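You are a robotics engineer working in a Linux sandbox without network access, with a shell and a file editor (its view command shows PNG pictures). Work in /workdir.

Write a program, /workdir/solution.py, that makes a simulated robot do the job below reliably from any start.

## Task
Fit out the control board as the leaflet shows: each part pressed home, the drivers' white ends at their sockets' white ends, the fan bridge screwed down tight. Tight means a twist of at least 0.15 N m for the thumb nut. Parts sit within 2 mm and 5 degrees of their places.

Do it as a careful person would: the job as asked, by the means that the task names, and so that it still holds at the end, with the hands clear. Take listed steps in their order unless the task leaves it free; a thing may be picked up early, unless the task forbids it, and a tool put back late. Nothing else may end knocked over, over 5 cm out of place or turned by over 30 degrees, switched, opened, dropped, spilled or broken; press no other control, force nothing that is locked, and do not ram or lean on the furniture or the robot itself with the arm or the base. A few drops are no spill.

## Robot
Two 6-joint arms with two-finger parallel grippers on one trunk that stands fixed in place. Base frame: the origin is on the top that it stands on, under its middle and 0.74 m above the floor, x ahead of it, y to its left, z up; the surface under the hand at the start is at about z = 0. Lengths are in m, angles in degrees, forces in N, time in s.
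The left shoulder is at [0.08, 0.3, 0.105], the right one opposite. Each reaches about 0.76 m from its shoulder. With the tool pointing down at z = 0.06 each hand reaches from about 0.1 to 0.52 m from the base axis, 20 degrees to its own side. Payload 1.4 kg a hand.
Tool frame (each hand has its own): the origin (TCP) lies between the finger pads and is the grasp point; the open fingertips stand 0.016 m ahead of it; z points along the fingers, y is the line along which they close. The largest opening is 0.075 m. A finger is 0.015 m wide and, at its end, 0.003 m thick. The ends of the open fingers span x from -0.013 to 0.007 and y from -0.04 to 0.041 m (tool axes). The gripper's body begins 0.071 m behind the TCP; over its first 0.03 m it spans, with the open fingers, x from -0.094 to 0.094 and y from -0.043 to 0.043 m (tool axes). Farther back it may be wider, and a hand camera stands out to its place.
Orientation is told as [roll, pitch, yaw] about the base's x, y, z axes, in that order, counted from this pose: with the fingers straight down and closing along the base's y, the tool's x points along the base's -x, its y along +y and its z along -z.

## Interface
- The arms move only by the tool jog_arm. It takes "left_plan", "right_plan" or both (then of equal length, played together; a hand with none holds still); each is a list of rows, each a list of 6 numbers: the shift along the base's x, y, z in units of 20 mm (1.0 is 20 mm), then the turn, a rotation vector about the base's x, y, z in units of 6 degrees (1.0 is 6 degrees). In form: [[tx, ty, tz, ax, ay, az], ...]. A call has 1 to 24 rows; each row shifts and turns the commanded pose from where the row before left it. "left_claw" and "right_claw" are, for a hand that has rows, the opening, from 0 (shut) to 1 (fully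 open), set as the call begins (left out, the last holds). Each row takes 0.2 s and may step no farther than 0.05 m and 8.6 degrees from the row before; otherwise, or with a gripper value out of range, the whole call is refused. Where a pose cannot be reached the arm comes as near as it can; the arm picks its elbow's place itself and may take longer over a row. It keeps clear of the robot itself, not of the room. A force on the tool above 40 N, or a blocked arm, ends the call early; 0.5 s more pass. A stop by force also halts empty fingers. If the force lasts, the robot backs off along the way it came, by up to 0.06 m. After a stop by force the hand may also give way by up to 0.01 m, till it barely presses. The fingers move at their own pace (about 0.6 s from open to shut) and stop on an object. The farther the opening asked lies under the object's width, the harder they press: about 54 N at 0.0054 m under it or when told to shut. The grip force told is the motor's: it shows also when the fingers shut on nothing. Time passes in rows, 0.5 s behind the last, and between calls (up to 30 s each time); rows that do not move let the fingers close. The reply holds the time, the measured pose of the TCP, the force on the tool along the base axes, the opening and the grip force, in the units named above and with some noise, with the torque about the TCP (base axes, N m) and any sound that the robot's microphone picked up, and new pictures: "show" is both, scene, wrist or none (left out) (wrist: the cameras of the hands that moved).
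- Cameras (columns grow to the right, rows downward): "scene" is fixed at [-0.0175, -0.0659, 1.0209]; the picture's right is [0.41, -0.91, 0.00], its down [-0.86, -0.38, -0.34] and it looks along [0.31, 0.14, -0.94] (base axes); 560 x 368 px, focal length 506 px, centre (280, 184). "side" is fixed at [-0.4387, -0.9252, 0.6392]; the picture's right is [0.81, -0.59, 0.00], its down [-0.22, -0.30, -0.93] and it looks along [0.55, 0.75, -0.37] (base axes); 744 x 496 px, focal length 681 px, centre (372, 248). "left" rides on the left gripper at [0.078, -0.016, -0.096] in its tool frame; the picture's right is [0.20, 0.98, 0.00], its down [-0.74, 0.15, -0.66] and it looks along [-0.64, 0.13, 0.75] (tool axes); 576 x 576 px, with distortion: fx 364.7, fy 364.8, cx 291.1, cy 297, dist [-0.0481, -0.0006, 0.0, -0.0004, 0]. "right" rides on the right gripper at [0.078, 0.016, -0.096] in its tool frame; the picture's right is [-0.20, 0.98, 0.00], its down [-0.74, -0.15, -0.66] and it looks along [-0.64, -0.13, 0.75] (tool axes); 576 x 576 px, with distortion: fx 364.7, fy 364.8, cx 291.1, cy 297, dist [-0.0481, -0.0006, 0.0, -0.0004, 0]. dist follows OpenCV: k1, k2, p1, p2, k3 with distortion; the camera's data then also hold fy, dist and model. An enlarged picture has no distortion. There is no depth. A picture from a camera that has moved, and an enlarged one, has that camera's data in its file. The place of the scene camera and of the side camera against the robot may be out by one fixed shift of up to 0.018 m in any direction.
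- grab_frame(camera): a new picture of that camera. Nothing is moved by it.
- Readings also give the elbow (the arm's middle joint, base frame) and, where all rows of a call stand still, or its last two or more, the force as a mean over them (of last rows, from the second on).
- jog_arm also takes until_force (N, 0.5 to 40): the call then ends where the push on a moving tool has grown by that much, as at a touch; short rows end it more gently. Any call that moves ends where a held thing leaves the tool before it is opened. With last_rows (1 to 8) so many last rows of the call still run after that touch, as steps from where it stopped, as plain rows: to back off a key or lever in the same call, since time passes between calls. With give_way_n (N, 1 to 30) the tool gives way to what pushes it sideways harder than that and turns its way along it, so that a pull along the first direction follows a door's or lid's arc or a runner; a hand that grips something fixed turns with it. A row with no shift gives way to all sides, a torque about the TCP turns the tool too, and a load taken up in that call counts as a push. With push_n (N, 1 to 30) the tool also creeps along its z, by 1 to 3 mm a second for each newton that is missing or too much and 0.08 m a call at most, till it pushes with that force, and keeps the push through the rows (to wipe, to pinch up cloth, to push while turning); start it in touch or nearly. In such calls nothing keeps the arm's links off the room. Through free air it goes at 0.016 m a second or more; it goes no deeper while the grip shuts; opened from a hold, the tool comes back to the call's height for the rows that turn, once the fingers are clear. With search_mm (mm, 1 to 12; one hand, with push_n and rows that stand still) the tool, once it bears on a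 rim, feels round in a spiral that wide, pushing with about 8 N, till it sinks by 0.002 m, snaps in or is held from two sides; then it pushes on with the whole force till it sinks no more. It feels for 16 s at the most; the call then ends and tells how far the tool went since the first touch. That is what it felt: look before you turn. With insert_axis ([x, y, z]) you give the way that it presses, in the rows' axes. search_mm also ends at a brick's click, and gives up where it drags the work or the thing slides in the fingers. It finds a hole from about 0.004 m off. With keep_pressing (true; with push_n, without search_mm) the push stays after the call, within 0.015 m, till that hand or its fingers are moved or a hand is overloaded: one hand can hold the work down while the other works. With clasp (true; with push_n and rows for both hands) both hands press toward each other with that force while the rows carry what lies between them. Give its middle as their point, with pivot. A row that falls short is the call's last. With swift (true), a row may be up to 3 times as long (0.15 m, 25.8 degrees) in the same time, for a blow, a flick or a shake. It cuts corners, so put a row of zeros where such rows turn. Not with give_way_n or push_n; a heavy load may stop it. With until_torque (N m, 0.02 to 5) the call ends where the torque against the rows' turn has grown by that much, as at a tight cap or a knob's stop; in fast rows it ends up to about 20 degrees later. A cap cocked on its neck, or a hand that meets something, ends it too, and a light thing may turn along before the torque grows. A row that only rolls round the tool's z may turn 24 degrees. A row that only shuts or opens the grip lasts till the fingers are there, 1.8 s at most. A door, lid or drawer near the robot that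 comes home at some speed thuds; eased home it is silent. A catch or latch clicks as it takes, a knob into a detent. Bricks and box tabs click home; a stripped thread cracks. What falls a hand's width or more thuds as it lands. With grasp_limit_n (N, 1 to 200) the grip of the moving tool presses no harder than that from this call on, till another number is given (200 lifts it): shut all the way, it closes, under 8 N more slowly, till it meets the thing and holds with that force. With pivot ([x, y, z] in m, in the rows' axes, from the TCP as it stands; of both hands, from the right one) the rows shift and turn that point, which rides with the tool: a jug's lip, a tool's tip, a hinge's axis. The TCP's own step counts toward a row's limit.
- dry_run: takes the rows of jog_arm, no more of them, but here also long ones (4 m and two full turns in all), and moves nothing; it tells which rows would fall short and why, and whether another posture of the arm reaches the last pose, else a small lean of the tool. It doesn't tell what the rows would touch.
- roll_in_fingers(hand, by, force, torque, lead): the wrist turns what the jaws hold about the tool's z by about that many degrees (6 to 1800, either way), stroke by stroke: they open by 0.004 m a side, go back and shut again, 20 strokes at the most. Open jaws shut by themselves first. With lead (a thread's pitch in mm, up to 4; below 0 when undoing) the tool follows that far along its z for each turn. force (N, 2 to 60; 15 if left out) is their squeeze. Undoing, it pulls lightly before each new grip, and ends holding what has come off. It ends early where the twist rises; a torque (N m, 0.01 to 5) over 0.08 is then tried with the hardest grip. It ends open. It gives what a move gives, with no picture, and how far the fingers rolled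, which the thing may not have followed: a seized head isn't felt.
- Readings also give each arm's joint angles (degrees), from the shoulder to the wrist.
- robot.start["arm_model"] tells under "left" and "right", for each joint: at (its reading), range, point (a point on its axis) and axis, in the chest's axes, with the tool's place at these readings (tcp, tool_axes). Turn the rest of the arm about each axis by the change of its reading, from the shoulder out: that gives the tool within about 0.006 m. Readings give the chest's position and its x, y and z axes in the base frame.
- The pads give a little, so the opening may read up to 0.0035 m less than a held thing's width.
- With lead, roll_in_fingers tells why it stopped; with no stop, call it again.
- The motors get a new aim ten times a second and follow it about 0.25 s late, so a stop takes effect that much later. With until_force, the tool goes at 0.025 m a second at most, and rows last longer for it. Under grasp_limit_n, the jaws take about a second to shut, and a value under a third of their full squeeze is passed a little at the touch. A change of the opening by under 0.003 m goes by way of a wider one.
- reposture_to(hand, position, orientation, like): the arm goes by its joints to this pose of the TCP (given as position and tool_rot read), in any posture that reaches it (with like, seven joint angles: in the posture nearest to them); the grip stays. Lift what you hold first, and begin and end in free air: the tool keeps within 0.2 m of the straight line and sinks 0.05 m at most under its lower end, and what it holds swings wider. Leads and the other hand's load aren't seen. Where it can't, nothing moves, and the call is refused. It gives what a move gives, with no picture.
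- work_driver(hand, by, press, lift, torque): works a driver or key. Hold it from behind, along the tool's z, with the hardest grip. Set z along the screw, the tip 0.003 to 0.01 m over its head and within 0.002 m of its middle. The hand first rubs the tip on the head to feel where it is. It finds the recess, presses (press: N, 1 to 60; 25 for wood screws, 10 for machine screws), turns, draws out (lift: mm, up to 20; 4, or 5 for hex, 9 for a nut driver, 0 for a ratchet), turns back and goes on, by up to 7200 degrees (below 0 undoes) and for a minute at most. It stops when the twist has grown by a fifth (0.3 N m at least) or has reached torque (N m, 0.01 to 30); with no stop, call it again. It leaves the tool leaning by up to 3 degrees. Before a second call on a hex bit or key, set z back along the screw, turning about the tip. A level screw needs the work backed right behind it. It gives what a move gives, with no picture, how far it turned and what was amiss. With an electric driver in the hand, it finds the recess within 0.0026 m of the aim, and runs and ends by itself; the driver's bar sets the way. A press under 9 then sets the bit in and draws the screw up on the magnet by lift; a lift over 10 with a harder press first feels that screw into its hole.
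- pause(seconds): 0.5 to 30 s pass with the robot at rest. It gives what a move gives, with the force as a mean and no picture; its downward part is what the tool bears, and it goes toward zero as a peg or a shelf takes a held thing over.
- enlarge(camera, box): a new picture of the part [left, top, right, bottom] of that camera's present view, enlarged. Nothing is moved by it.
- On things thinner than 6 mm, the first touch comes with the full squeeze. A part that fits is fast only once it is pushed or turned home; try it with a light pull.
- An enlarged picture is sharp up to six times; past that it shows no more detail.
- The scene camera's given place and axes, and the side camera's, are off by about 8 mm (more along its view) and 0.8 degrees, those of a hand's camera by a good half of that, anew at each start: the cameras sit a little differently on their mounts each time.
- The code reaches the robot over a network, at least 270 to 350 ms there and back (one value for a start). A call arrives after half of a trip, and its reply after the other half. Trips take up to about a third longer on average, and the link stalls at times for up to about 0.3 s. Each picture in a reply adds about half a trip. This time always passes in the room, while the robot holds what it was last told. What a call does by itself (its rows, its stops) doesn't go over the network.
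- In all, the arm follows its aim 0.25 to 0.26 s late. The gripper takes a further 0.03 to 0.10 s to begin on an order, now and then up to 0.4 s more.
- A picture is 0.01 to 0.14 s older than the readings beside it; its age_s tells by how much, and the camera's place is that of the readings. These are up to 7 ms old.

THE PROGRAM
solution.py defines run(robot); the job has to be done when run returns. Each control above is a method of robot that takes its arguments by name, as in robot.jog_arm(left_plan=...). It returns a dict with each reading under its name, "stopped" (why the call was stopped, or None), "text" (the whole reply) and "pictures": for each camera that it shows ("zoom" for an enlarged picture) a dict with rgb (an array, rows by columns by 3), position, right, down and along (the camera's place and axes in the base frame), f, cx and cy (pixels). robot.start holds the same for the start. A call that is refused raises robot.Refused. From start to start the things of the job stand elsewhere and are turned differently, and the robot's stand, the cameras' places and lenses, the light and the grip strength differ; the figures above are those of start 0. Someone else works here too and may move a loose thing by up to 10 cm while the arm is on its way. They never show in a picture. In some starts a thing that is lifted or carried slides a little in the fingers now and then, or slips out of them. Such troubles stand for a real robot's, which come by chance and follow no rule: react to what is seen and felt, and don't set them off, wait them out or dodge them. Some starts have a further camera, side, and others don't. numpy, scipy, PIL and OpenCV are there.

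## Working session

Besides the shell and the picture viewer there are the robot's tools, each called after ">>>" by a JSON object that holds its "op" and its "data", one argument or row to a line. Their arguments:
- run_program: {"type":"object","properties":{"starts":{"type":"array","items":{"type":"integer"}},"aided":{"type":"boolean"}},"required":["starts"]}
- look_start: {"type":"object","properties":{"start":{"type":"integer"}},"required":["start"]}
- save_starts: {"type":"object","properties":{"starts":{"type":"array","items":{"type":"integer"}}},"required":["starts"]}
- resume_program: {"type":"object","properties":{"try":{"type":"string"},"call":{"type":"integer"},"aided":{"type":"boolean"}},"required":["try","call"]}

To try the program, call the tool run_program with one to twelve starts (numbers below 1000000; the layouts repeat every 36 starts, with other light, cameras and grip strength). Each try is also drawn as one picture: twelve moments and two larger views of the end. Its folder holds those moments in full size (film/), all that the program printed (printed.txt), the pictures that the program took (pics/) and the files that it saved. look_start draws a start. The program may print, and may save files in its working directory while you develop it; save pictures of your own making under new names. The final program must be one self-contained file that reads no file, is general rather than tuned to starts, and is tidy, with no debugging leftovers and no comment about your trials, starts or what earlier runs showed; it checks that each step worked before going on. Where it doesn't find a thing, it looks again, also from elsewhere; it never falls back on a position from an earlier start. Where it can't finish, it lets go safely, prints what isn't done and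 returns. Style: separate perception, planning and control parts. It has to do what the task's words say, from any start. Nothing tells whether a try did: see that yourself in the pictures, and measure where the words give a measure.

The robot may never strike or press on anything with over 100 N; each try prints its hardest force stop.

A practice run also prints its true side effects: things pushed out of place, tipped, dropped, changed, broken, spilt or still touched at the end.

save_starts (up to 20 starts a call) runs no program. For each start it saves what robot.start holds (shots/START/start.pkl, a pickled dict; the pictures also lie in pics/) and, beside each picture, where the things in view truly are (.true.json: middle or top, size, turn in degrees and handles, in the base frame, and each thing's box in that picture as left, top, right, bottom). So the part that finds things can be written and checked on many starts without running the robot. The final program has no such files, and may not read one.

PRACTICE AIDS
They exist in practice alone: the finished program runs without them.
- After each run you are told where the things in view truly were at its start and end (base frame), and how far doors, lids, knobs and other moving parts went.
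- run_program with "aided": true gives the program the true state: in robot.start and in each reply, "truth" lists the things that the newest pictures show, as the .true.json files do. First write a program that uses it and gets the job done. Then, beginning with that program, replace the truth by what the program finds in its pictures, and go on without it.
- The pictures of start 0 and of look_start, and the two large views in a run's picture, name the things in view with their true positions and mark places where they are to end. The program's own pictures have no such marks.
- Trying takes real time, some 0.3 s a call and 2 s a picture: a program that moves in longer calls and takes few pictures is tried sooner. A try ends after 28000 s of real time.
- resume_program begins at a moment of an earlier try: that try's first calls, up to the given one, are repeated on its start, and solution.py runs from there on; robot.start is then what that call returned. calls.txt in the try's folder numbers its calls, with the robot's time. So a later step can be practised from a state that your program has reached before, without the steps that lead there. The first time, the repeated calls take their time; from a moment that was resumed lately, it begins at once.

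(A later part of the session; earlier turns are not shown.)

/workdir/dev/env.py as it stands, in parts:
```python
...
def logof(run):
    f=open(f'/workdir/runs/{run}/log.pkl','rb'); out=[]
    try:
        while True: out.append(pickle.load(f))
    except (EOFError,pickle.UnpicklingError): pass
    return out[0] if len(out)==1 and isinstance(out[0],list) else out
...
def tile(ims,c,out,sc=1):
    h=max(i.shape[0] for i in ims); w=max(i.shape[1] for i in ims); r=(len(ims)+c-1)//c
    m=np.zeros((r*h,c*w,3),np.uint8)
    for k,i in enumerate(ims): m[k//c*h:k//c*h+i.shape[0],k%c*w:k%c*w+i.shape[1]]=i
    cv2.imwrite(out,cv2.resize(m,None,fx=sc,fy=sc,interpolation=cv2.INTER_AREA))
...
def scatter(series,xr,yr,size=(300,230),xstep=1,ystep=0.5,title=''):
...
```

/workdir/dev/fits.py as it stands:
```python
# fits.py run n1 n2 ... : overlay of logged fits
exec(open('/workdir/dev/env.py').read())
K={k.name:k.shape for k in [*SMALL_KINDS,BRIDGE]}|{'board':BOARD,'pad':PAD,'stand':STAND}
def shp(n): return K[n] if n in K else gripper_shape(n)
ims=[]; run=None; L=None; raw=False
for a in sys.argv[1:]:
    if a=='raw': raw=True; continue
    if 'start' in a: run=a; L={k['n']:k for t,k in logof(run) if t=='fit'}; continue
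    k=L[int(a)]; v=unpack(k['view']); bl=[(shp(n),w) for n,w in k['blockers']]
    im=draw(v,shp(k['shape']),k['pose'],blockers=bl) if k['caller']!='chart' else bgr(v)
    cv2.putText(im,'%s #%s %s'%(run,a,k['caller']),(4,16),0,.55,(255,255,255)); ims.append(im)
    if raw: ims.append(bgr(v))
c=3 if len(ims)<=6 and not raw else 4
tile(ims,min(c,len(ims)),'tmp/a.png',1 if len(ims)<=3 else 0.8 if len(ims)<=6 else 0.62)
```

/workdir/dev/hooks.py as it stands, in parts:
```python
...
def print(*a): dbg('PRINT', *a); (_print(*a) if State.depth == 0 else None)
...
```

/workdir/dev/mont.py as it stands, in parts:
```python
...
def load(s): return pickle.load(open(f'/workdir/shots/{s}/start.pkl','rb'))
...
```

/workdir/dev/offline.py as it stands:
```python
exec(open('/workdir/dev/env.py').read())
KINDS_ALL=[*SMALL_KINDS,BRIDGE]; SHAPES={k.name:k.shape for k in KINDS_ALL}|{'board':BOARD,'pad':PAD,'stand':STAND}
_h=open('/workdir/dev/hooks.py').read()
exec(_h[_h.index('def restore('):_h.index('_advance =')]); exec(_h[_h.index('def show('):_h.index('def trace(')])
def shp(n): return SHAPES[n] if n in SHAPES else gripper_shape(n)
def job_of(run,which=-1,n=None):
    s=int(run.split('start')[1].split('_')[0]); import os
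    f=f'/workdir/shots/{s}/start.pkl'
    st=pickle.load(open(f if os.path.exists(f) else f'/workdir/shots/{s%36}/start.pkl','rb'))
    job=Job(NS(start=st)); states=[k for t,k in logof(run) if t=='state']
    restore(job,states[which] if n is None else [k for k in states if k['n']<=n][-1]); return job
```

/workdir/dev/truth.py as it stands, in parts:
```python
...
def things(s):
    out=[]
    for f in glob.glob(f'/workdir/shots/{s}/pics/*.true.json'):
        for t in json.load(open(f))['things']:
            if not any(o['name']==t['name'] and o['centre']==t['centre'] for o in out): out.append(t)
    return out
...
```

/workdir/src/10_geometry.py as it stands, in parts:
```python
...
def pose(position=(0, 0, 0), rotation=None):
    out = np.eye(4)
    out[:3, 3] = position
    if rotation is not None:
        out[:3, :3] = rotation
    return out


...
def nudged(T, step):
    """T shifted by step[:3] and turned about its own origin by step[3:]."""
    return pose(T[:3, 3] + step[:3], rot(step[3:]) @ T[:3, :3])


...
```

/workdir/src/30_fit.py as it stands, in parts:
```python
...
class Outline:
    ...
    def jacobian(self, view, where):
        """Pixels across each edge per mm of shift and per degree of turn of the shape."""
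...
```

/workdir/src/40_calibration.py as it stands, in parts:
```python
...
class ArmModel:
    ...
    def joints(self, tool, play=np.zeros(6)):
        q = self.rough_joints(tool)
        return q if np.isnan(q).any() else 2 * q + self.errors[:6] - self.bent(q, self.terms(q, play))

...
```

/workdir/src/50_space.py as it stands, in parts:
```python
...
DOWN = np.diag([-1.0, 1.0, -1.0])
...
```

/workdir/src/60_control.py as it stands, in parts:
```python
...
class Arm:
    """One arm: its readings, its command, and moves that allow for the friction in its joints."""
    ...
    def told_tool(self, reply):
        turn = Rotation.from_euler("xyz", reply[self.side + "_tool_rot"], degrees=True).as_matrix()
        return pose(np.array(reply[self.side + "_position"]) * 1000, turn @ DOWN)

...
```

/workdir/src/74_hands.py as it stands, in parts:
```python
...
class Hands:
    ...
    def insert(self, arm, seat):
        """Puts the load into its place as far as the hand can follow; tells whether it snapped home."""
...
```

```bash
cd /workdir; cat > dev/bias3.py <<'EOF'
exec(open('/workdir/dev/offline.py').read())
ims=[]
for run in sys.argv[1:]:
    log=logof(run); job=job_of(run,0)
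    for ai,arm in enumerate(job.trunk.arms):
        side=arm.side; K=arm.kinematics; cmd=None; R=[]
        for t,k in log:
            if t!='call': continue
            if k['name']=='reposture_to' and k['args']['hand']==side:
                cmd=pose(np.array(k['args']['position'])*1000,Rotation.from_euler('xyz',k['args']['orientation'],degrees=True).as_matrix()@DOWN); q=K.joints(arm.told_tool(k['reply'])); continue
            rows=k['args'].get(side+'_plan')
            if not rows or cmd is None: continue
            if k['reply']['stopped']: cmd=None; continue
            cs=[]
            for r in rows: cmd=nudged(cmd,np.array(r)*Arm.ROW); cs.append(K.joints(cmd))
            q2=K.joints(arm.told_tool(k['reply']))
            if len(cs)>=6 and np.abs(cs[-2]-cs[-3]).max()<1e-3:
                w=np.sign(cs[-2]-cs[-1]); ok=(np.abs(cs[-2]-cs[-1])>0.1)&(np.abs(q2-q)>1.5)
                b=np.where(ok,q2-cs[-2]+w*Arm.FRICTION,np.nan)
                R.append((k['n'],b,K.jacobian(q2,cmd[:3,3])@b,q2))
            q=q2
        if len(R)<10: continue
        n,b,c,Q=map(np.array,zip(*R))
        for j in range(6): ims.append(scatter([(list(zip(n,b[:,j])),(0,0,255))],(0,600),(-1.5,1.5),size=(250,140),xstep=100,title='%s %s J%d'%(run[-7:],side[0],j+1)))
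        for j in range(6): ims.append(scatter([(list(zip(n,c[:,j]/(4 if j<3 else 1))),(0,140,0))],(0,600),(-1.5,1.5),size=(250,140),xstep=100,title='cart %s'%'x/4 y/4 z/4 rx ry rz'.split()[j]))
tile(ims,6,'tmp/a.png')
EOF
python3 dev/bias3.py 018_start24 018_start18
```

```text
(no output)
```

View /workdir/tmp/a.png

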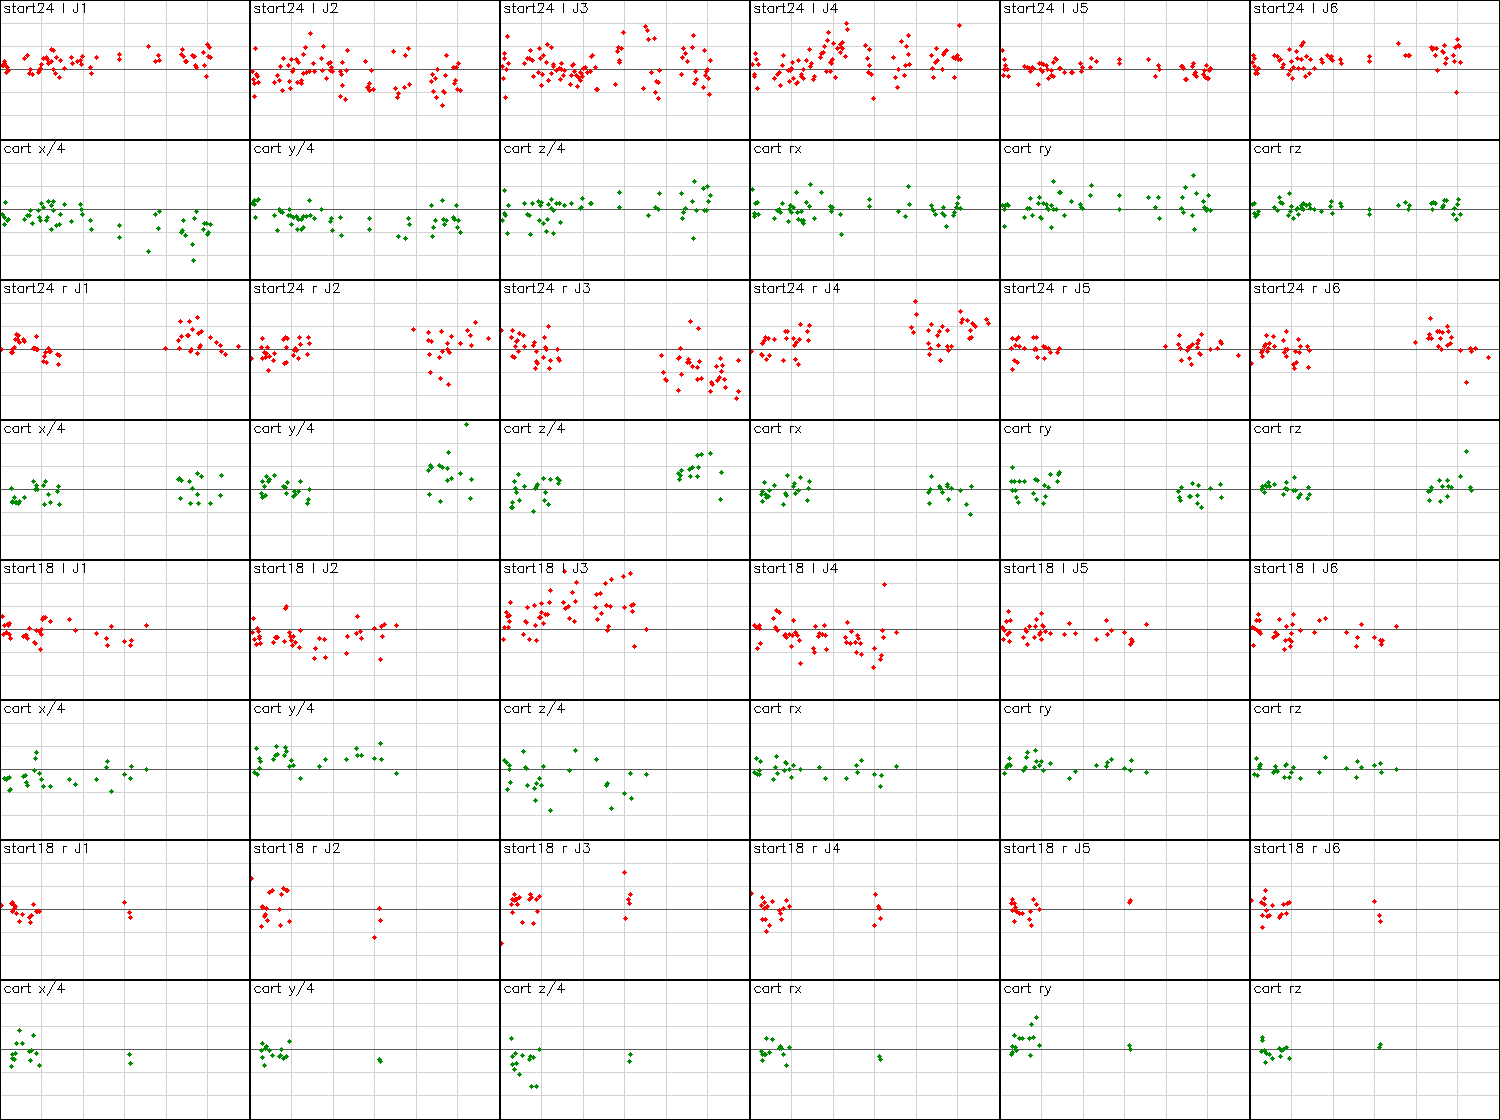

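```bash
cd /workdir; cat > dev/bias4.py <<'EOF'
exec(open('/workdir/dev/offline.py').read())
H={'none':lambda c,r:nudged(c,r*Arm.ROW)}
for d in (1,2,3):
    H['rows%d'%d]=lambda c,r,d=d:nudged(c,np.round(r,d)*Arm.ROW) if d>1 else nudged(c,np.r_[np.round(r[:3]*20,1),r[3:]*6])
H['rowspos2']=lambda c,r:nudged(c,np.r_[np.round(r[:3],2),r[3:]]*Arm.ROW)
def rp(c,r):
    c=nudged(c,r*Arm.ROW); c[:3,3]=np.round(c[:3,3],1); return c
H['abs.1']=rp
H['call.1']=H['none']
for run in sys.argv[1:]:
    log=logof(run); job=job_of(run,0)
    for ai,arm in enumerate(job.trunk.arms):
      side=arm.side; K=arm.kinematics; out=[]
      for name,h in H.items():
        cmd=None; R=[]
        for t,k in log:
            if t!='call': continue
            if k['name']=='reposture_to' and k['args']['hand']==side:
                cmd=pose(np.array(k['args']['position'])*1000,Rotation.from_euler('xyz',k['args']['orientation'],degrees=True).as_matrix()@DOWN); q=K.joints(arm.told_tool(k['reply'])); continue
            rows=k['args'].get(side+'_plan')
            if not rows or cmd is None: continue
            if k['reply']['stopped']: cmd=None; continue
            cs=[]
            for r in rows: cmd=h(cmd,np.array(r)); cs.append(cmd)
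            if name=='call.1': cmd=cmd.copy(); cmd[:3,3]=np.round(cmd[:3,3],1)
            cs=[K.joints(c) for c in cs[-3:]]
            q2=K.joints(arm.told_tool(k['reply']))
            if len(rows)>=6 and np.abs(rows[-2]).max()<1e-4:
                w=np.sign(cs[-2]-cs[-1]); ok=(np.abs(cs[-2]-cs[-1])>0.15)&(np.abs(q2-q)>1.5)
                R.append(np.where(ok,q2-cs[-2]+w*Arm.FRICTION,np.nan))
            q=q2
        out.append('%s %.3f'%(name,np.sqrt(np.nanmean(np.array(R)**2))))
      print(run,side,len(R),' | '.join(out))
EOF
python3 dev/bias4.py 018_start24 018_start18 018_start1 014_start0 014_start4
```

```text
018_start24 left 95 none 0.301 | rows1 0.239 | rows2 0.597 | rows3 0.337 | rowspos2 0.492 | abs.1 0.239 | call.1 0.294
018_start24 right 66 none 1.234 | rows1 1.223 | rows2 1.352 | rows3 1.226 | rowspos2 1.256 | abs.1 1.223 | call.1 1.235
018_start18 left 57 none 0.644 | rows1 0.563 | rows2 0.776 | rows3 0.646 | rowspos2 0.729 | abs.1 0.563 | call.1 0.681
018_start18 right 23 none 0.240 | rows1 0.228 | rows2 0.346 | rows3 0.239 | rowspos2 0.304 | abs.1 0.229 | call.1 0.245
018_start1 left 81 none 0.671 | rows1 0.707 | rows2 1.702 | rows3 0.674 | rowspos2 0.924 | abs.1 0.706 | call.1 0.694
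018_start1 right 62 none 0.682 | rows1 0.633 | rows2 1.399 | rows3 0.697 | rowspos2 1.043 | abs.1 0.633 | call.1 0.683
014_start0 left 99 none 0.455 | rows1 0.233 | rows2 0.995 | rows3 0.464 | rowspos2 0.700 | abs.1 0.233 | call.1 0.515
014_start0 right 95 none 0.271 | rows1 0.235 | rows2 0.878 | rows3 0.321 | rowspos2 0.529 | abs.1 0.233 | call.1 0.313
014_start4 left 85 none 0.910 | rows1 0.905 | rows2 1.302 | rows3 0.915 | rowspos2 1.061 | abs.1 0.905 | call.1 0.914
014_start4 right 120 none 0.434 | rows1 0.374 | rows2 0.865 | rows3 0.420 | rowspos2 0.733 | abs.1 0.373 | call.1 0.434
```

```bash
cd /workdir; python3 - <<'EOF'
s=open('dev/bias4.py').read()
a=s.index("H={"); b=s.index("for run in")
s=s[:a]+'''H={}
for d in (9,0,1,2): H['rotdeg%d'%d]=lambda c,r,d=d:nudged(c,np.r_[np.round(r[:3]*20,1),np.round(r[3:]*6,d)])
for d in (3,4): H['rad%d'%d]=lambda c,r,d=d:nudged(c,np.r_[np.round(r[:3]*20,1),np.degrees(np.round(np.radians(r[3:]*6),d))])
def eul(c,r,d):
    c=nudged(c,np.r_[np.round(r[:3]*20,1),r[3:]*6]); return pose(c[:3,3],Rotation.from_euler('xyz',np.round(Rotation.from_matrix(c[:3,:3]@DOWN).as_euler('xyz',degrees=True),d),degrees=True).as_matrix()@DOWN)
for d in (1,2): H['eul%d'%d]=lambda c,r,d=d:eul(c,r,d)
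'''+s[b:].replace("np.sqrt(np.nanmean(np.array(R)**2))","np.nanmean(np.minimum(np.abs(np.array(R)),0.6))")
open('dev/bias5.py','w').write(s)
EOF
python3 dev/bias5.py 018_start24 018_start1 014_start0 014_start4
```

```text
018_start24 left 95 rotdeg9 0.179 | rotdeg0 0.580 | rotdeg1 0.400 | rotdeg2 0.175 | rad3 0.384 | rad4 0.178 | eul1 0.337 | eul2 0.189
018_start24 right 66 rotdeg9 0.183 | rotdeg0 0.575 | rotdeg1 0.344 | rotdeg2 0.180 | rad3 0.305 | rad4 0.182 | eul1 0.429 | eul2 0.191
018_start1 left 81 rotdeg9 0.323 | rotdeg0 0.546 | rotdeg1 0.532 | rotdeg2 0.280 | rad3 0.401 | rad4 0.334 | eul1 0.447 | eul2 0.314
018_start1 right 62 rotdeg9 0.289 | rotdeg0 0.581 | rotdeg1 0.429 | rotdeg2 0.285 | rad3 0.330 | rad4 0.287 | eul1 0.411 | eul2 0.288
014_start0 left 99 rotdeg9 0.180 | rotdeg0 0.584 | rotdeg1 0.323 | rotdeg2 0.171 | rad3 0.380 | rad4 0.182 | eul1 0.382 | eul2 0.196
014_start0 right 95 rotdeg9 0.187 | rotdeg0 0.582 | rotdeg1 0.470 | rotdeg2 0.178 | rad3 0.412 | rad4 0.180 | eul1 0.479 | eul2 0.249
014_start4 left 85 rotdeg9 0.230 | rotdeg0 0.579 | rotdeg1 0.408 | rotdeg2 0.228 | rad3 0.292 | rad4 0.237 | eul1 0.425 | eul2 0.226
014_start4 right 120 rotdeg9 0.231 | rotdeg0 0.569 | rotdeg1 0.400 | rotdeg2 0.225 | rad3 0.341 | rad4 0.250 | eul1 0.503 | eul2 0.244
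```

```bash
cd /workdir; python3 - <<'EOF'
exec(open('/workdir/dev/offline.py').read())
for t,k in logof('018_start18'):
    if t=='call' and 328<=k['n']<=353:
        r=k['reply']
        if 'left_position' in r: print(k['n'],k['name'],len(k['args'].get('left_plan',[])),np.round(np.array(r['left_position'])*1000,1),r['left_tool_rot'],r['left_contact_force'],r['left_finger_gap'],r['left_grasp_force'])
import json
for s in (18,24,32):
    d=json.load(open(glob.glob(f'/workdir/shots/{s}/pics/*scene.true.json')[0]))
    for t in (d['things'] if isinstance(d,dict) else d):
        if 'driver' in t['name'] or 'board' in t['name']: print(s,{k:v for k,v in t.items() if k not in('box','handles')})
EOF
ls runs/018_start18 runs/018_start18/film | head -40
```

```text
328 jog_arm 3 [347.4  72.2  28.4] [-1.1, -30.3, -49.3] [-2.3, 0.2, 3.3] 0.0258 0.0
329 jog_arm 3 [347.4  72.2  28.4] [-1.1, -30.2, -49.3] [-4.5, 2.7, 4.0] 0.0258 0.0
330 jog_arm 3 [347.5  72.2  28.4] [-1.2, -30.0, -49.3] [-4.1, 3.0, 3.8] 0.0258 0.1
331 jog_arm 3 [347.4  72.2  28.3] [-1.2, -30.0, -49.3] [-4.2, 1.5, 6.4] 0.0258 0.1
332 jog_arm 3 [348.8  72.9  28.5] [-1.1, -30.1, -49.2] [-0.6, -0.6, 0.6] 0.013 50.0
333 jog_arm 7 [348.2  74.   29.8] [-1.2, -28.9, -49.3] [0.9, -2.8, -19.9] 0.013 50.2
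335 jog_arm 3 [347.5  74.3  29.2] [-1.2, -28.5, -49.5] [0.4, -0.8, 1.0] 0.013 49.6
336 jog_arm 9 [346.6  75.6  30.8] [-1.2, -26.9, -49.7] [2.0, -3.6, -19.4] 0.013 49.6
337 jog_arm 24 [343.6  76.2  31.4] [5.4, -23.3, -71.1] [-1.1, 0.6, -1.7] 0.0133 50.3
338 jog_arm 3 [343.5  76.6  31.1] [5.0, -23.4, -70.9] [1.2, -0.1, -0.3] 0.0133 50.2
339 jog_arm 9 [342.2  77.6  32.5] [3.5, -21.8, -70.6] [3.5, -2.5, -19.3] 0.0133 49.7
340 reposture_to 0 [342.6  77.1  31.6] [3.4, -21.9, -70.4] [2.2, -0.6, 1.6] 0.0132 49.9
341 jog_arm 17 [341.5  77.1  32.6] [7.0, -19.7, -82.6] [-1.6, 2.5, -3.4] 0.0137 50.0
342 jog_arm 3 [341.7  77.9  32.4] [6.5, -19.8, -82.2] [-1.3, 2.5, -2.4] 0.0137 49.8
343 jog_arm 9 [340.1  79.5  34.3] [3.4, -18.3, -80.9] [-2.4, 2.0, -23.1] 0.0133 50.0
344 reposture_to 0 [340.9  78.8  33.6] [3.2, -18.7, -80.7] [2.3, -0.7, -0.9] 0.0133 50.0
345 jog_arm 12 [339.3  78.2  34.1] [8.7, -18.6, -87.5] [-3.4, 2.7, -3.8] 0.0138 50.1
346 jog_arm 3 [339.6  79.5  33.7] [8.0, -19.0, -87.0] [-2.8, 2.5, -3.0] 0.0137 49.8
347 jog_arm 9 [337.5  80.7  35.6] [4.7, -18.0, -85.8] [2.1, -0.8, -20.7] 0.0132 49.8
348 reposture_to 0 [338.5  79.5  34.8] [4.6, -18.2, -85.7] [-1.1, 0.6, -2.5] 0.0132 50.0
349 jog_arm 12 [335.9  79.3  35.8] [10.2, -18.5, -86.4] [-3.0, 4.3, -3.4] 0.0137 49.9
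350 jog_arm 3 [335.7  79.8  35.5] [9.3, -18.7, -86.0] [-1.3, 2.3, -3.1] 0.0137 49.6
351 jog_arm 9 [334.4  81.4  37.3] [5.8, -17.3, -85.2] [-0.3, -0.7, -20.0] 0.013 50.2
352 reposture_to 0 [335.1  80.3  36.6] [5.8, -17.5, -85.0] [3.2, 0.4, 0.4] 0.013 50.2
353 jog_arm 10 [330.   74.8  71.9] [11.1, 2.8, -102.9] [0.0, 0.0, 0.0] 0.0745 0.1
18 {'name': 'stepper driver', 'centre': [0.309, 0.255, 0.014], 'size': [0.015, 0.02, 0.023], 'yaw': -119.0, 'tilt': 18, 'foot_top_z': [0.0, 0.028]}
18 {'name': 'stepper driver', 'centre': [0.177, 0.091, 0.012], 'size': [0.015, 0.02, 0.023], 'yaw': 118.0, 'tilt': 0, 'foot_top_z': [0.0, 0.023]}
18 {'name': 'stepper driver', 'centre': [0.234, 0.175, 0.017], 'size': [0.015, 0.02, 0.023], 'yaw': -58.0, 'tilt': 0, 'foot_top_z': [0.005, 0.028]}
18 {'name': 'stepper driver', 'centre': [0.348, 0.065, 0.018], 'size': [0.015, 0.02, 0.023], 'yaw': 43.0, 'tilt': 0, 'foot_top_z': [0.006, 0.029]}
24 {'name': 'stepper driver', 'centre': [0.237, 0.189, 0.017], 'size': [0.015, 0.02, 0.023], 'yaw': 15.0, 'tilt': 0, 'foot_top_z': [0.005, 0.028]}
24 {'name': 'stepper driver', 'centre': [0.168, 0.16, 0.017], 'size': [0.015, 0.02, 0.023], 'yaw': 179.0, 'tilt': 0, 'foot_top_z': [0.005, 0.028]}
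24 {'name': 'stepper driver', 'centre': [0.139, 0.239, 0.012], 'size': [0.015, 0.02, 0.023], 'yaw': -106.0, 'tilt': 180, 'foot_top_z': [0.0, 0.023]}
24 {'name': 'stepper driver', 'centre': [0.289, 0.025, 0.018], 'size': [0.015, 0.02, 0.023], 'yaw': -4.0, 'tilt': 0, 'foot_top_z': [0.006, 0.029]}
32 {'name': 'stepper driver', 'centre': [0.346, 0.136, 0.012], 'size': [0.015, 0.02, 0.023], 'yaw': -20.0, 'tilt': 0, 'foot_top_z': [0.0, 0.023]}
32 {'name': 'stepper driver', 'centre': [0.259, 0.109, 0.012], 'size': [0.015, 0.02, 0.023], 'yaw': -123.0, 'tilt': 0, 'foot_top_z': [0.0, 0.023]}
32 {'name': 'stepper driver', 'centre': [0.264, 0.248, 0.017], 'size': [0.015, 0.02, 0.023], 'yaw': -35.0, 'tilt': 0, 'foot_top_z': [0.005, 0.028]}
32 {'name': 'stepper driver', 'centre': [0.353, 0.057, 0.018], 'size': [0.015, 0.02, 0.023], 'yaw': -33.0, 'tilt': 0, 'foot_top_z': [0.006, 0.029]}
runs/018_start18:
calls.txt
debug.txt
film
film.png
log.pkl
pics
printed.txt
solution.py

runs/018_start18/film:
00_0s.png
01_22s.png
02_60s.png
03_91s.png
04_127s.png
05_183s.png
06_232s.png
07_333s.png
08_412s.png
09_511s.png
10_705s.png
11_744s.png
```

```bash
cd /workdir; cat dev/truth.py | head -40; cat dev/t22.py; python3 - <<'EOF'
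import json,glob
d=json.load(open(glob.glob('/workdir/shots/32/pics/*scene.true.json')[0]))
for t in (d['things'] if isinstance(d,dict) else d): print({k:v for k,v in t.items() if k not in('box','handles')})
EOF
```

```text
import json,glob,numpy as np
def things(s):
    out=[]
    for f in glob.glob(f'/workdir/shots/{s}/pics/*.true.json'):
        for t in json.load(open(f))['things']:
            if not any(o['name']==t['name'] and o['centre']==t['centre'] for o in out): out.append(t)
    return out
if __name__=='__main__':
    import collections
    allt=collections.defaultdict(list)
    for s in range(36):
        T=things(s)
        c=collections.Counter(t['name'] for t in T)
        print(s, sum(c[k] for k in ['stepper driver','terminal plug','blade fuse','plug-in relay','thumb nut','fan bridge']), [(t['name'][:9],t['centre'],t['yaw'],t['tilt'],t['foot_top_z']) for t in T if t['name'] in ('stepper driver','terminal plug','plug-in relay','thumb nut','fan bridge','blade fuse') and (t['tilt'] not in ((0,) if t['name']!='blade fuse' else (87,)) or t['foot_top_z'][0]>0.001 and t['name']!='stepper driver')])
        for t in T: allt[t['name']].append(t['centre']+[t['yaw'],t['tilt']])
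    for k,v in allt.items():
        v=np.array(v); print(k,len(v),v.min(0),v.max(0))
    im=np.full((800,1400,3),255,np.uint8)
    import cv2
    col={'stepper driver':(255,0,0),'terminal plug':(0,160,0),'blade fuse':(0,0,255),'plug-in relay':(0,200,255),'thumb nut':(100,100,100),'fan bridge':(0,100,255),'parts stand':(0,0,0),'antistatic pad':(255,0,255)}
    P=lambda x,y:(int(700-y*1300),int(780-x*1300))
    for k in col:
        for v in allt[k]:
            cv2.circle(im,P(*v[:2]),5,col[k],-1)
            if k=='fan bridge':
                d=np.array([np.cos(np.radians(v[3])),np.sin(np.radians(v[3]))])*0.086
                cv2.line(im,P(*(np.array(v[:2])+d)),P(*(np.array(v[:2])-d)),col[k],1)
    for x in np.arange(0,0.61,0.1): cv2.line(im,P(x,-.5),P(x,.5),(200,200,200)); cv2.putText(im,f'{x:.1f}',P(x,.52),0,.5,(0,0,0))
    for y in np.arange(-.5,0.51,0.1): cv2.line(im,P(0,y),P(.6,y),(200,200,200)); cv2.putText(im,f'{y:.1f}',P(0,y),0,.5,(0,0,0))
    cv2.circle(im,P(.06,.3),20,(0,0,0));cv2.circle(im,P(.06,-.3),20,(0,0,0))
    cv2.imwrite('/workdir/tmp/a.png',im)
exec(open('/workdir/dev/env.py').read())
import truth
for run in sys.argv[1:]:
    s=int(run.split('start')[1])
    T=[t for t in truth.things(s)]
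    st=pickle.load(open(f'shots/{s}/start.pkl','rb')); print(run,st['chest position'],st['chest axes'])
    d=[k for tag,k in logof(run) if tag=='state'][0]
    K={k.name:k for k in [*SMALL_KINDS,BRIDGE]}
    print('board',d['fixtures']['board'][:3,3],heading_of(d['fixtures']['board']))
    for a in d['arms']: print(a['errors'][:6],a['errors'][24:])
    for n,w,c,h in d['parts']:
        m=apply(w,K[n].shape.centre); t=min(T,key=lambda t:np.linalg.norm(np.array(t['centre'])*1000-m))
        print('  ',n,m,t['name'],np.array(t['centre'])*1000-m)
    print([(t['name'],t['centre'],t['yaw']) for t in T if 'board' in t['name'] or 'stand' in t['name'] or 'pad' in t['name']])
{'name': 'fan bridge', 'centre': [0.444, 0.118, 0.008], 'size': [0.172, 0.044, 0.015], 'yaw': -68.0, 'tilt': 0, 'foot_top_z': [0.0, 0.015]}
{'name': 'stepper driver', 'centre': [0.346, 0.136, 0.012], 'size': [0.015, 0.02, 0.023], 'yaw': -20.0, 'tilt': 0, 'foot_top_z': [0.0, 0.023]}
{'name': 'stepper driver', 'centre': [0.259, 0.109, 0.012], 'size': [0.015, 0.02, 0.023], 'yaw': -123.0, 'tilt': 0, 'foot_top_z': [0.0, 0.023]}
{'name': 'stepper driver', 'centre': [0.264, 0.248, 0.017], 'size': [0.015, 0.02, 0.023], 'yaw': -35.0, 'tilt': 0, 'foot_top_z': [0.005, 0.028]}
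{'name': 'stepper driver', 'centre': [0.353, 0.057, 0.018], 'size': [0.015, 0.02, 0.023], 'yaw': -33.0, 'tilt': 0, 'foot_top_z': [0.006, 0.029]}
{'name': 'terminal plug', 'centre': [0.247, -0.032, 0.006], 'size': [0.017, 0.012, 0.023], 'yaw': 109.0, 'tilt': 90, 'foot_top_z': [0.0, 0.012]}
{'name': 'terminal plug', 'centre': [0.167, -0.233, 0.012], 'size': [0.017, 0.012, 0.023], 'yaw': 41.0, 'tilt': 0, 'foot_top_z': [0.0, 0.023]}
{'name': 'blade fuse', 'centre': [0.484, -0.046, 0.002], 'size': [0.019, 0.005, 0.019], 'yaw': 79.0, 'tilt': 87, 'foot_top_z': [-0.001, 0.005]}
{'name': 'blade fuse', 'centre': [0.327, -0.205, 0.007], 'size': [0.019, 0.005, 0.019], 'yaw': 32.0, 'tilt': 87, 'foot_top_z': [0.004, 0.01]}
{'name': 'plug-in relay', 'centre': [0.437, -0.116, 0.017], 'size': [0.023, 0.015, 0.034], 'yaw': 27.0, 'tilt': 0, 'foot_top_z': [0.0, 0.034]}
{'name': 'thumb nut', 'centre': [0.208, -0.207, 0.011], 'size': [0.023, 0.023, 0.022], 'yaw': 6.0, 'tilt': 0, 'foot_top_z': [0.0, 0.022]}
{'name': 'thumb nut', 'centre': [0.23, 0.017, 0.011], 'size': [0.023, 0.023, 0.022], 'yaw': -129.0, 'tilt': 0, 'foot_top_z': [0.0, 0.022]}
{'name': 'parts stand', 'centre': [0.318, -0.259, 0.008], 'size': [0.14, 0.096, 0.016], 'yaw': -86.0, 'tilt': 0, 'foot_top_z': [0.0, 0.016]}
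{'name': 'antistatic pad', 'centre': [0.299, 0.245, 0.003], 'size': [0.124, 0.096, 0.005], 'yaw': -65.0, 'tilt': 0, 'foot_top_z': [0.0, 0.005]}
{'name': 'magnifying glass', 'centre': [0.57, 0.33, 0.009], 'size': [0.19, 0.083, 0.018], 'yaw': 176.0, 'tilt': 0, 'foot_top_z': [0.0, 0.018]}
{'name': 'turntable platter', 'centre': [0.408, 0.465, 0.018], 'size': [0.134, 0.134, 0.036], 'yaw': 20.0, 'tilt': 0, 'foot_top_z': [0.0, 0.036]}
```

```bash
cd /workdir; cat > dev/t40.py <<'EOF'
import sys; sys.path.insert(0,'/workdir/dev')
import truth, numpy as np
P=('stepper driver','terminal plug','plug-in relay','thumb nut','blade fuse','fan bridge')
for s in range(36):
    T=truth.things(s)
    hosts=[('board',(0.35,-0.015),-90,(0.196,0.124))]+[(t['name'][:9],t['centre'][:2],t['yaw'],t['size'][:2]) for t in T if t['name'] in('parts stand','fan bridge')]
    for t in T:
        if t['name'] not in P: continue
        for n,c,yaw,sz in hosts:
            if n==t['name'][:9]: continue
            d=np.array(t['centre'][:2])-c; a=np.radians(yaw); u=np.array([d@[np.cos(a),np.sin(a)],d@[-np.sin(a),np.cos(a)]])*1000
            if np.all(np.abs(u)<np.array(sz)*500+(12 if t['name']!='fan bridge' else 25)): print(s,n,t['name'],np.round(u),'yaw',(t['yaw']-yaw+180)%360-180,'tilt',t['tilt'],t['foot_top_z'])
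EOF
python3 dev/t40.py
```

```text
1 board thumb nut [-104.  -71.] yaw -55.0 tilt 0 [0.0, 0.022]
2 board thumb nut [108.  58.] yaw 178.0 tilt 0 [0.0, 0.022]
3 parts sta blade fuse [-8. 52.] yaw 175.0 tilt 102 [0.0, 0.009]
9 board terminal plug [108. -16.] yaw 107.0 tilt 0 [0.0, 0.023]
11 parts sta blade fuse [-37.   2.] yaw 9.0 tilt 87 [0.004, 0.01]
14 board thumb nut [ 95. -73.] yaw -9.0 tilt 0 [0.0, 0.022]
18 board stepper driver [-80.  -2.] yaw 133.0 tilt 0 [0.006, 0.029]
19 board thumb nut [39. 64.] yaw 169.0 tilt 0 [0.0, 0.022]
21 parts sta terminal plug [56.  7.] yaw 25.0 tilt 90 [0.005, 0.017]
24 board stepper driver [-40. -61.] yaw 86.0 tilt 0 [0.006, 0.029]
28 board blade fuse [-103.  -62.] yaw 137.0 tilt 118 [0.0, 0.013]
28 board thumb nut [ 93. -69.] yaw -45.0 tilt 0 [0.0, 0.022]
32 board stepper driver [-72.   3.] yaw 57.0 tilt 0 [0.006, 0.029]
32 parts sta blade fuse [-53.  13.] yaw 118.0 tilt 87 [0.004, 0.01]
```

```bash
cd /workdir; ls runs | grep 'start19\|start32\|start28'; python3 - <<'EOF'
import cv2,json,glob,numpy as np
ims=[]
for s,name,c in ((19,'thumb nut',None),(32,'stepper driver',[0.353,0.057]),(28,'blade fuse',None),(28,'thumb nut',None)):
    for cam in ('scene','left','right'):
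        f=f'/workdir/shots/{s}/pics/000_{cam}.png'
        d=json.load(open(f[:-4]+'.true.json'))['things']
        c2=[t for t in d if t['name']==name and abs(t['centre'][0]-0.35)<0.08 and abs(t['centre'][1]+0.015)<0.115]
        if not c2: continue
        t=c2[0]; b=t['box']; im=cv2.imread(f); x,y=(b[0]+b[2])//2,(b[1]+b[3])//2; r=36
        crop=im[max(int(y)-r,0):int(y)+r,max(int(x)-r,0):int(x)+r]
        crop=cv2.resize(crop,(380,380),interpolation=cv2.INTER_CUBIC); cv2.putText(crop,f'{s} {cam} {t["centre"]}',(3,15),0,.5,(255,255,255)); ims.append(crop)
while len(ims)%4: ims.append(ims[0]*0)
cv2.imwrite('/workdir/tmp/a.png',np.vstack([np.hstack(ims[k:k+4]) for k in range(0,len(ims),4)]))
EOF
```

```text
007_start19
013_start28Traceback (most recent call last):
  File "<stdin>", line 9, in <module>
KeyError: 'box'
```

View /workdir/tmp/a.png

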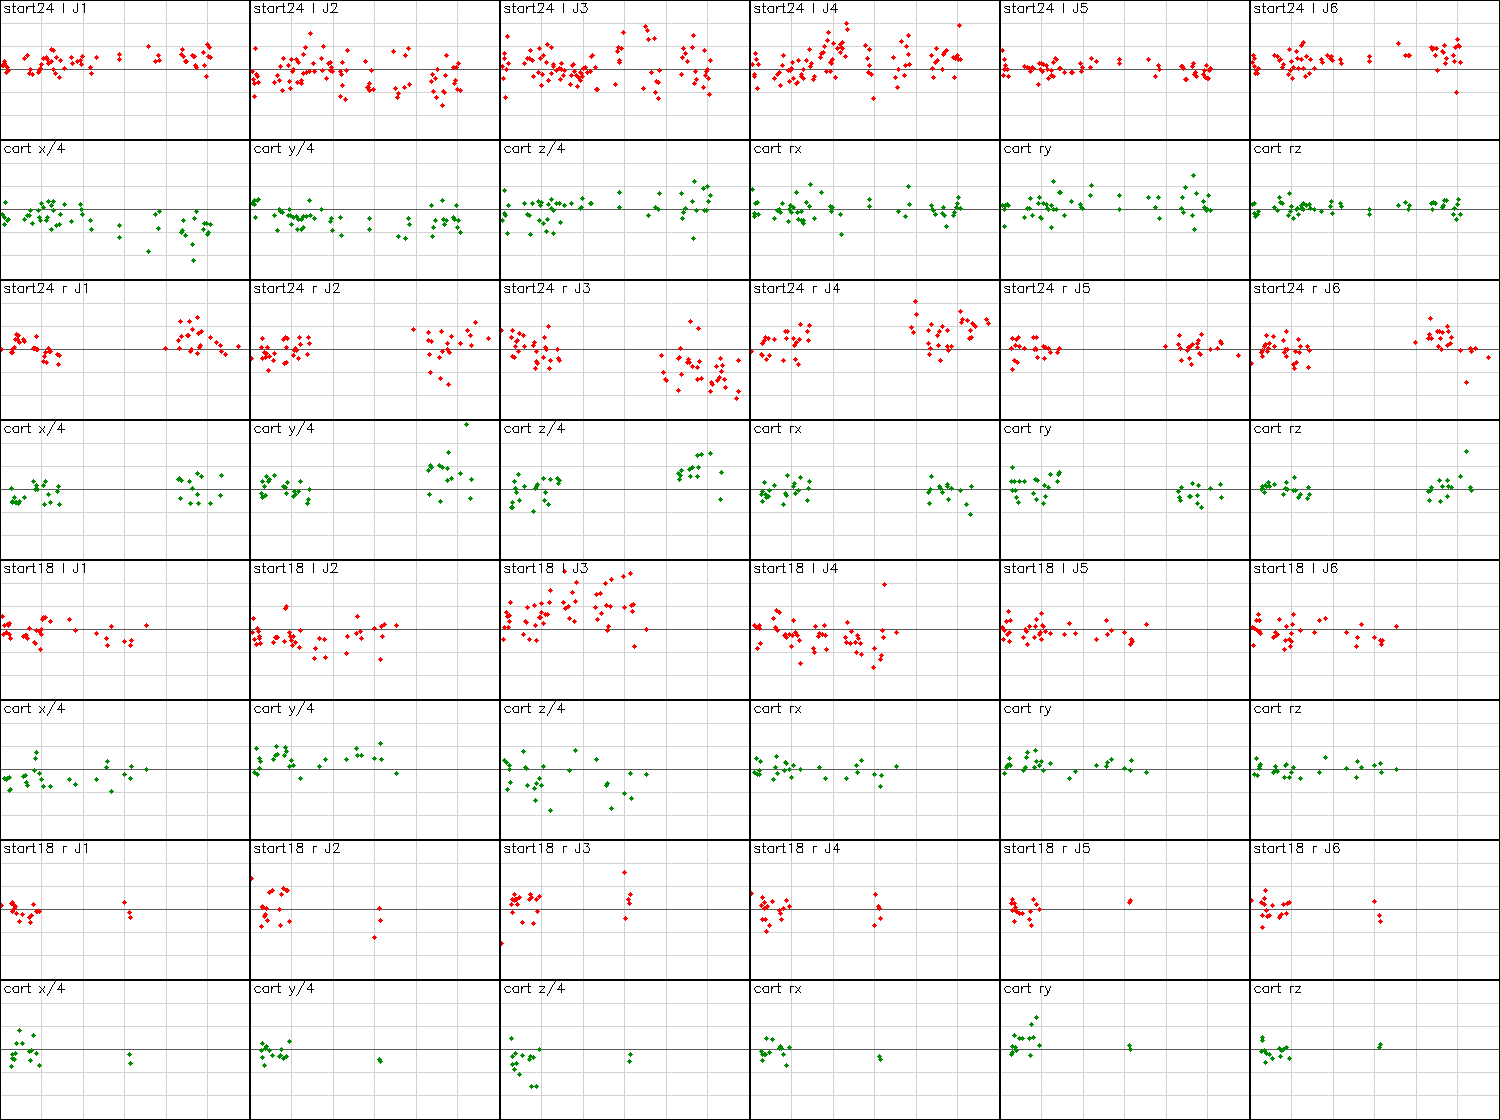

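```bash
cd /workdir; head -c 700 shots/32/pics/000_scene.true.json; python3 - <<'EOF'
import cv2,json,glob,numpy as np
ims=[]
for s,name,c in ((19,'thumb nut',None),(32,'stepper driver',[0.353,0.057]),(28,'blade fuse',None),(28,'thumb nut',None)):
    for cam in ('scene','left','right'):
        f=f'/workdir/shots/{s}/pics/000_{cam}.png'
        J=json.load(open(f[:-4]+'.true.json')); d=J['things']
        c2=[t for t in d if t['name']==name and abs(t['centre'][0]-0.35)<0.08 and abs(t['centre'][1]+0.015)<0.115]
        if not c2: continue
        t=c2[0]; cj=json.load(open(f[:-4]+'.json')); v=np.array(t['centre'])-cj['position']
        x=cj['cx']+cj['f']*(v@cj['right'])/(v@cj['along']); y=cj['cy']+cj['f']*(v@cj['down'])/(v@cj['along'])
        im=cv2.imread(f); r=36 if cam=='scene' else 70
        crop=cv2.getRectSubPix(im,(2*r,2*r),(float(x),float(y)))
        crop=cv2.resize(crop,(380,380),interpolation=cv2.INTER_CUBIC); cv2.putText(crop,f'{s} {cam} {t["centre"]}',(3,15),0,.5,(255,255,255)); ims.append(crop)
while len(ims)%4: ims.append(ims[0]*0)
cv2.imwrite('/workdir/tmp/a.png',np.vstack([np.hstack(ims[k:k+4]) for k in range(0,len(ims),4)]))
EOF
```

```text
{"time_s": 0.0, "things": [{"name": "fan bridge", "centre": [0.444, 0.118, 0.008], "size": [0.172, 0.044, 0.015], "yaw": -68.0, "tilt": 0, "foot_top_z": [0.0, 0.015], "box": [154, 132, 201, 194]}, {"name": "stepper driver", "centre": [0.346, 0.136, 0.012], "size": [0.015, 0.02, 0.023], "yaw": -20.0, "tilt": 0, "foot_top_z": [0.0, 0.023], "box": [190, 188, 200, 197]}, {"name": "stepper driver", "centre": [0.259, 0.109, 0.012], "size": [0.015, 0.02, 0.023], "yaw": -123.0, "tilt": 0, "foot_top_z": [0.0, 0.023], "box": [220, 206, 228, 215]}, {"name": "stepper driver", "centre": [0.264, 0.248, 0.017], "size": [0.015,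 0.02, 0.023], "yaw": -35.0, "tilt": 0, "foot_top_z": [0.005, 0.028], "box": [175
```

View /workdir/tmp/a.png

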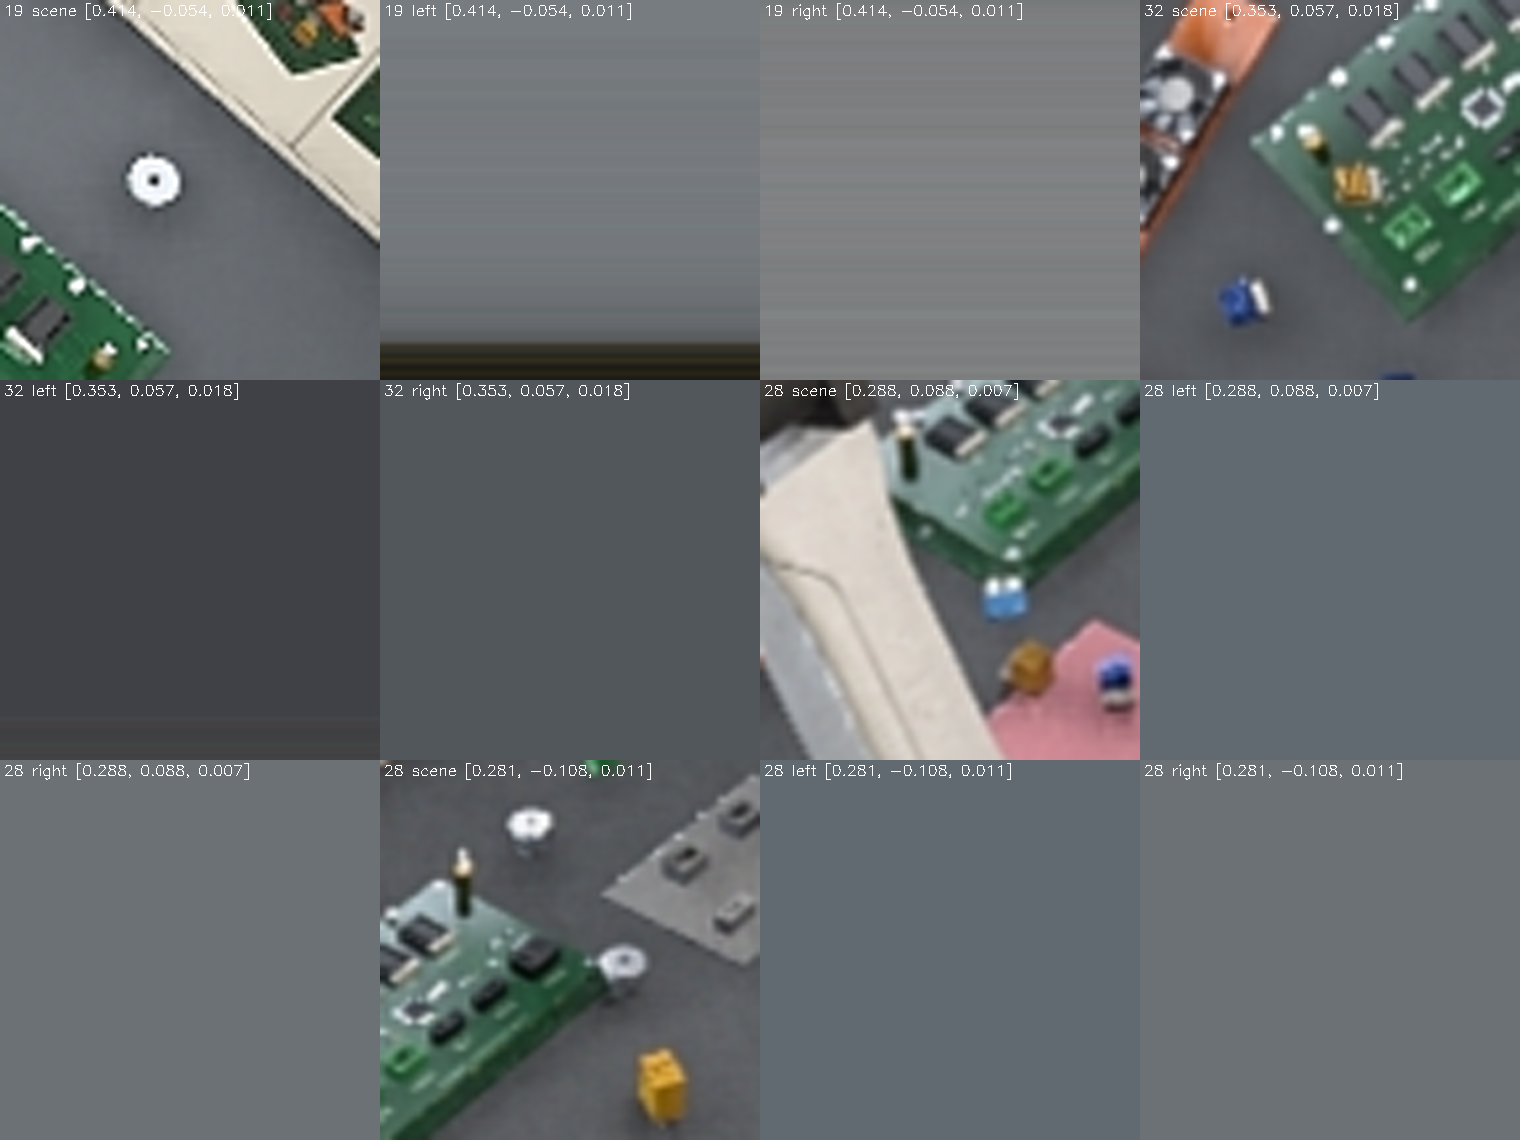

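```bash
cd /workdir; grep -n -B12 -A14 '#168 ' runs/018_start24/debug.txt | cut -c1-210; python3 dev/fits.py raw 018_start24 167 168 018_start18 104 105
```

```text
259- 504 1097  fit -> False  
260- 504 1097  > fit driver FEED gold driver [371.1 -61.7  24.1]
261- 504 1097   > advance gold driver@[284.  24.  18.] up[-0. -0.  1.] [371.1 -61.7  24.1]
262- 506 1100    identify #165 gold driver@[283.  23.  18.] up[ 0. -0.  1.] ev 407 lead 119 sup 0.85 low 6.3
263- 506 1100    plan gold driver@[283.  23.  18.] up[ 0. -0.  1.]  -> Move(1.8 R w15+11 lean 0>0 final up[0. 0. 1.] org[-2.  0. 22.])  (cpu 6)
264- 506 1100    > pick gold driver@[283.  23.  18.] up[ 0. -0.  1.] Move(1.8 R w15+11 lean 0>0 final up[0. 0. 1.] org[-2.  0. 22.])
265- 509 1118      refit #166 [ 2.   0.6 -0.5  0.7  0.1  0.1] sup 0.84
266- 514 1128      lower 33.81 -> None z 34.3 F[-2.4 -4.7 -1.5] gap 25.7 
267- 514 1128     reach_round gold driver@[283.  23.  18.] up[ 0. -0.  1.] Move(1.8 R w15+11 lean 0>0 final up[0. 0. 1.] org[-2.  0. 22.]) -> right err [-0.6 -0.2  0.4 -0.7 -0.  -0.5] 
268- 517 1132     measure_load #167 [-1.1  0.9  0.8 -0.5 -0.6  0. ] sup 0.73
269- 517 1132    pick -> right F[ -2.5  -7.1 -11.6] gap 13.9 
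270- 517 1132    > insert right [371.1 -61.7  24.1]
271: 519 1137      measure_load #168 [0. 0. 0. 0. 0. 0.] sup 0.00
272- 519 1137     SETBACK in line_up right [371.1 -61.7  24.1] : the gold driver can't be made out in the fingers
273- 519 1137   PRINT driver FEED: the gold driver can't be made out in the fingers; trying again
274- 519 1137   > recover 
275- 521 1142    > set_down right
276- 523 1147     measure_load #169 [-0.3 -0.6  1.3 -1.   1.7  0.4] sup 0.54
277- 528 1155     lower 29.38 -> None z 30.4 F[-1.1 -3.5  2.4] gap 14.2 
278- 530 1159   > advance gold driver@[220.  -0.  12.] up[-0. -0.  1.] [371.1 -61.7  24.1]
279- 532 1161    identify #170 gold driver@[219.  -1.  11.] up[-0.  0.  1.] ev 348 lead 180 sup 0.83 low -0.5
280- 532 1161    plan gold driver@[219.  -1.  12.] up[-0.  0.  1.]  -> Move(0.9 R w15+11 lean -1>0 final up[0. 0. 1.] org[-2.   0.  20.5])  
281- 532 1161    > pick gold driver@[219.  -1.  12.] up[-0.  0.  1.] Move(0.9 R w15+11 lean -1>0 final up[0. 0. 1.] org[-2.   0.  20.5])
282- 534 1169      refit #171 [ 0.1 -0.3 -0.4  0.1  0.1 -0.2] sup 0.82
283- 540 1180      lower 26.63 -> None z 26.0 F[-1.8 -3.9  0.3] gap 26.1 
284- 540 1180     reach_round gold driver@[219.  -1.  12.] up[-0.  0.  1.] Move(0.9 R w15+11 lean -1>0 final up[0. 0. 1.] org[-2.   0.  20.5]) -> right err [-0.6 -1.1 -0.7 -0.6  0.5 -0.1] 
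285- 543 1184     measure_load #172 [ 0.6  0.2  0.3  0.2  1.  -0.2] sup 0.81
```

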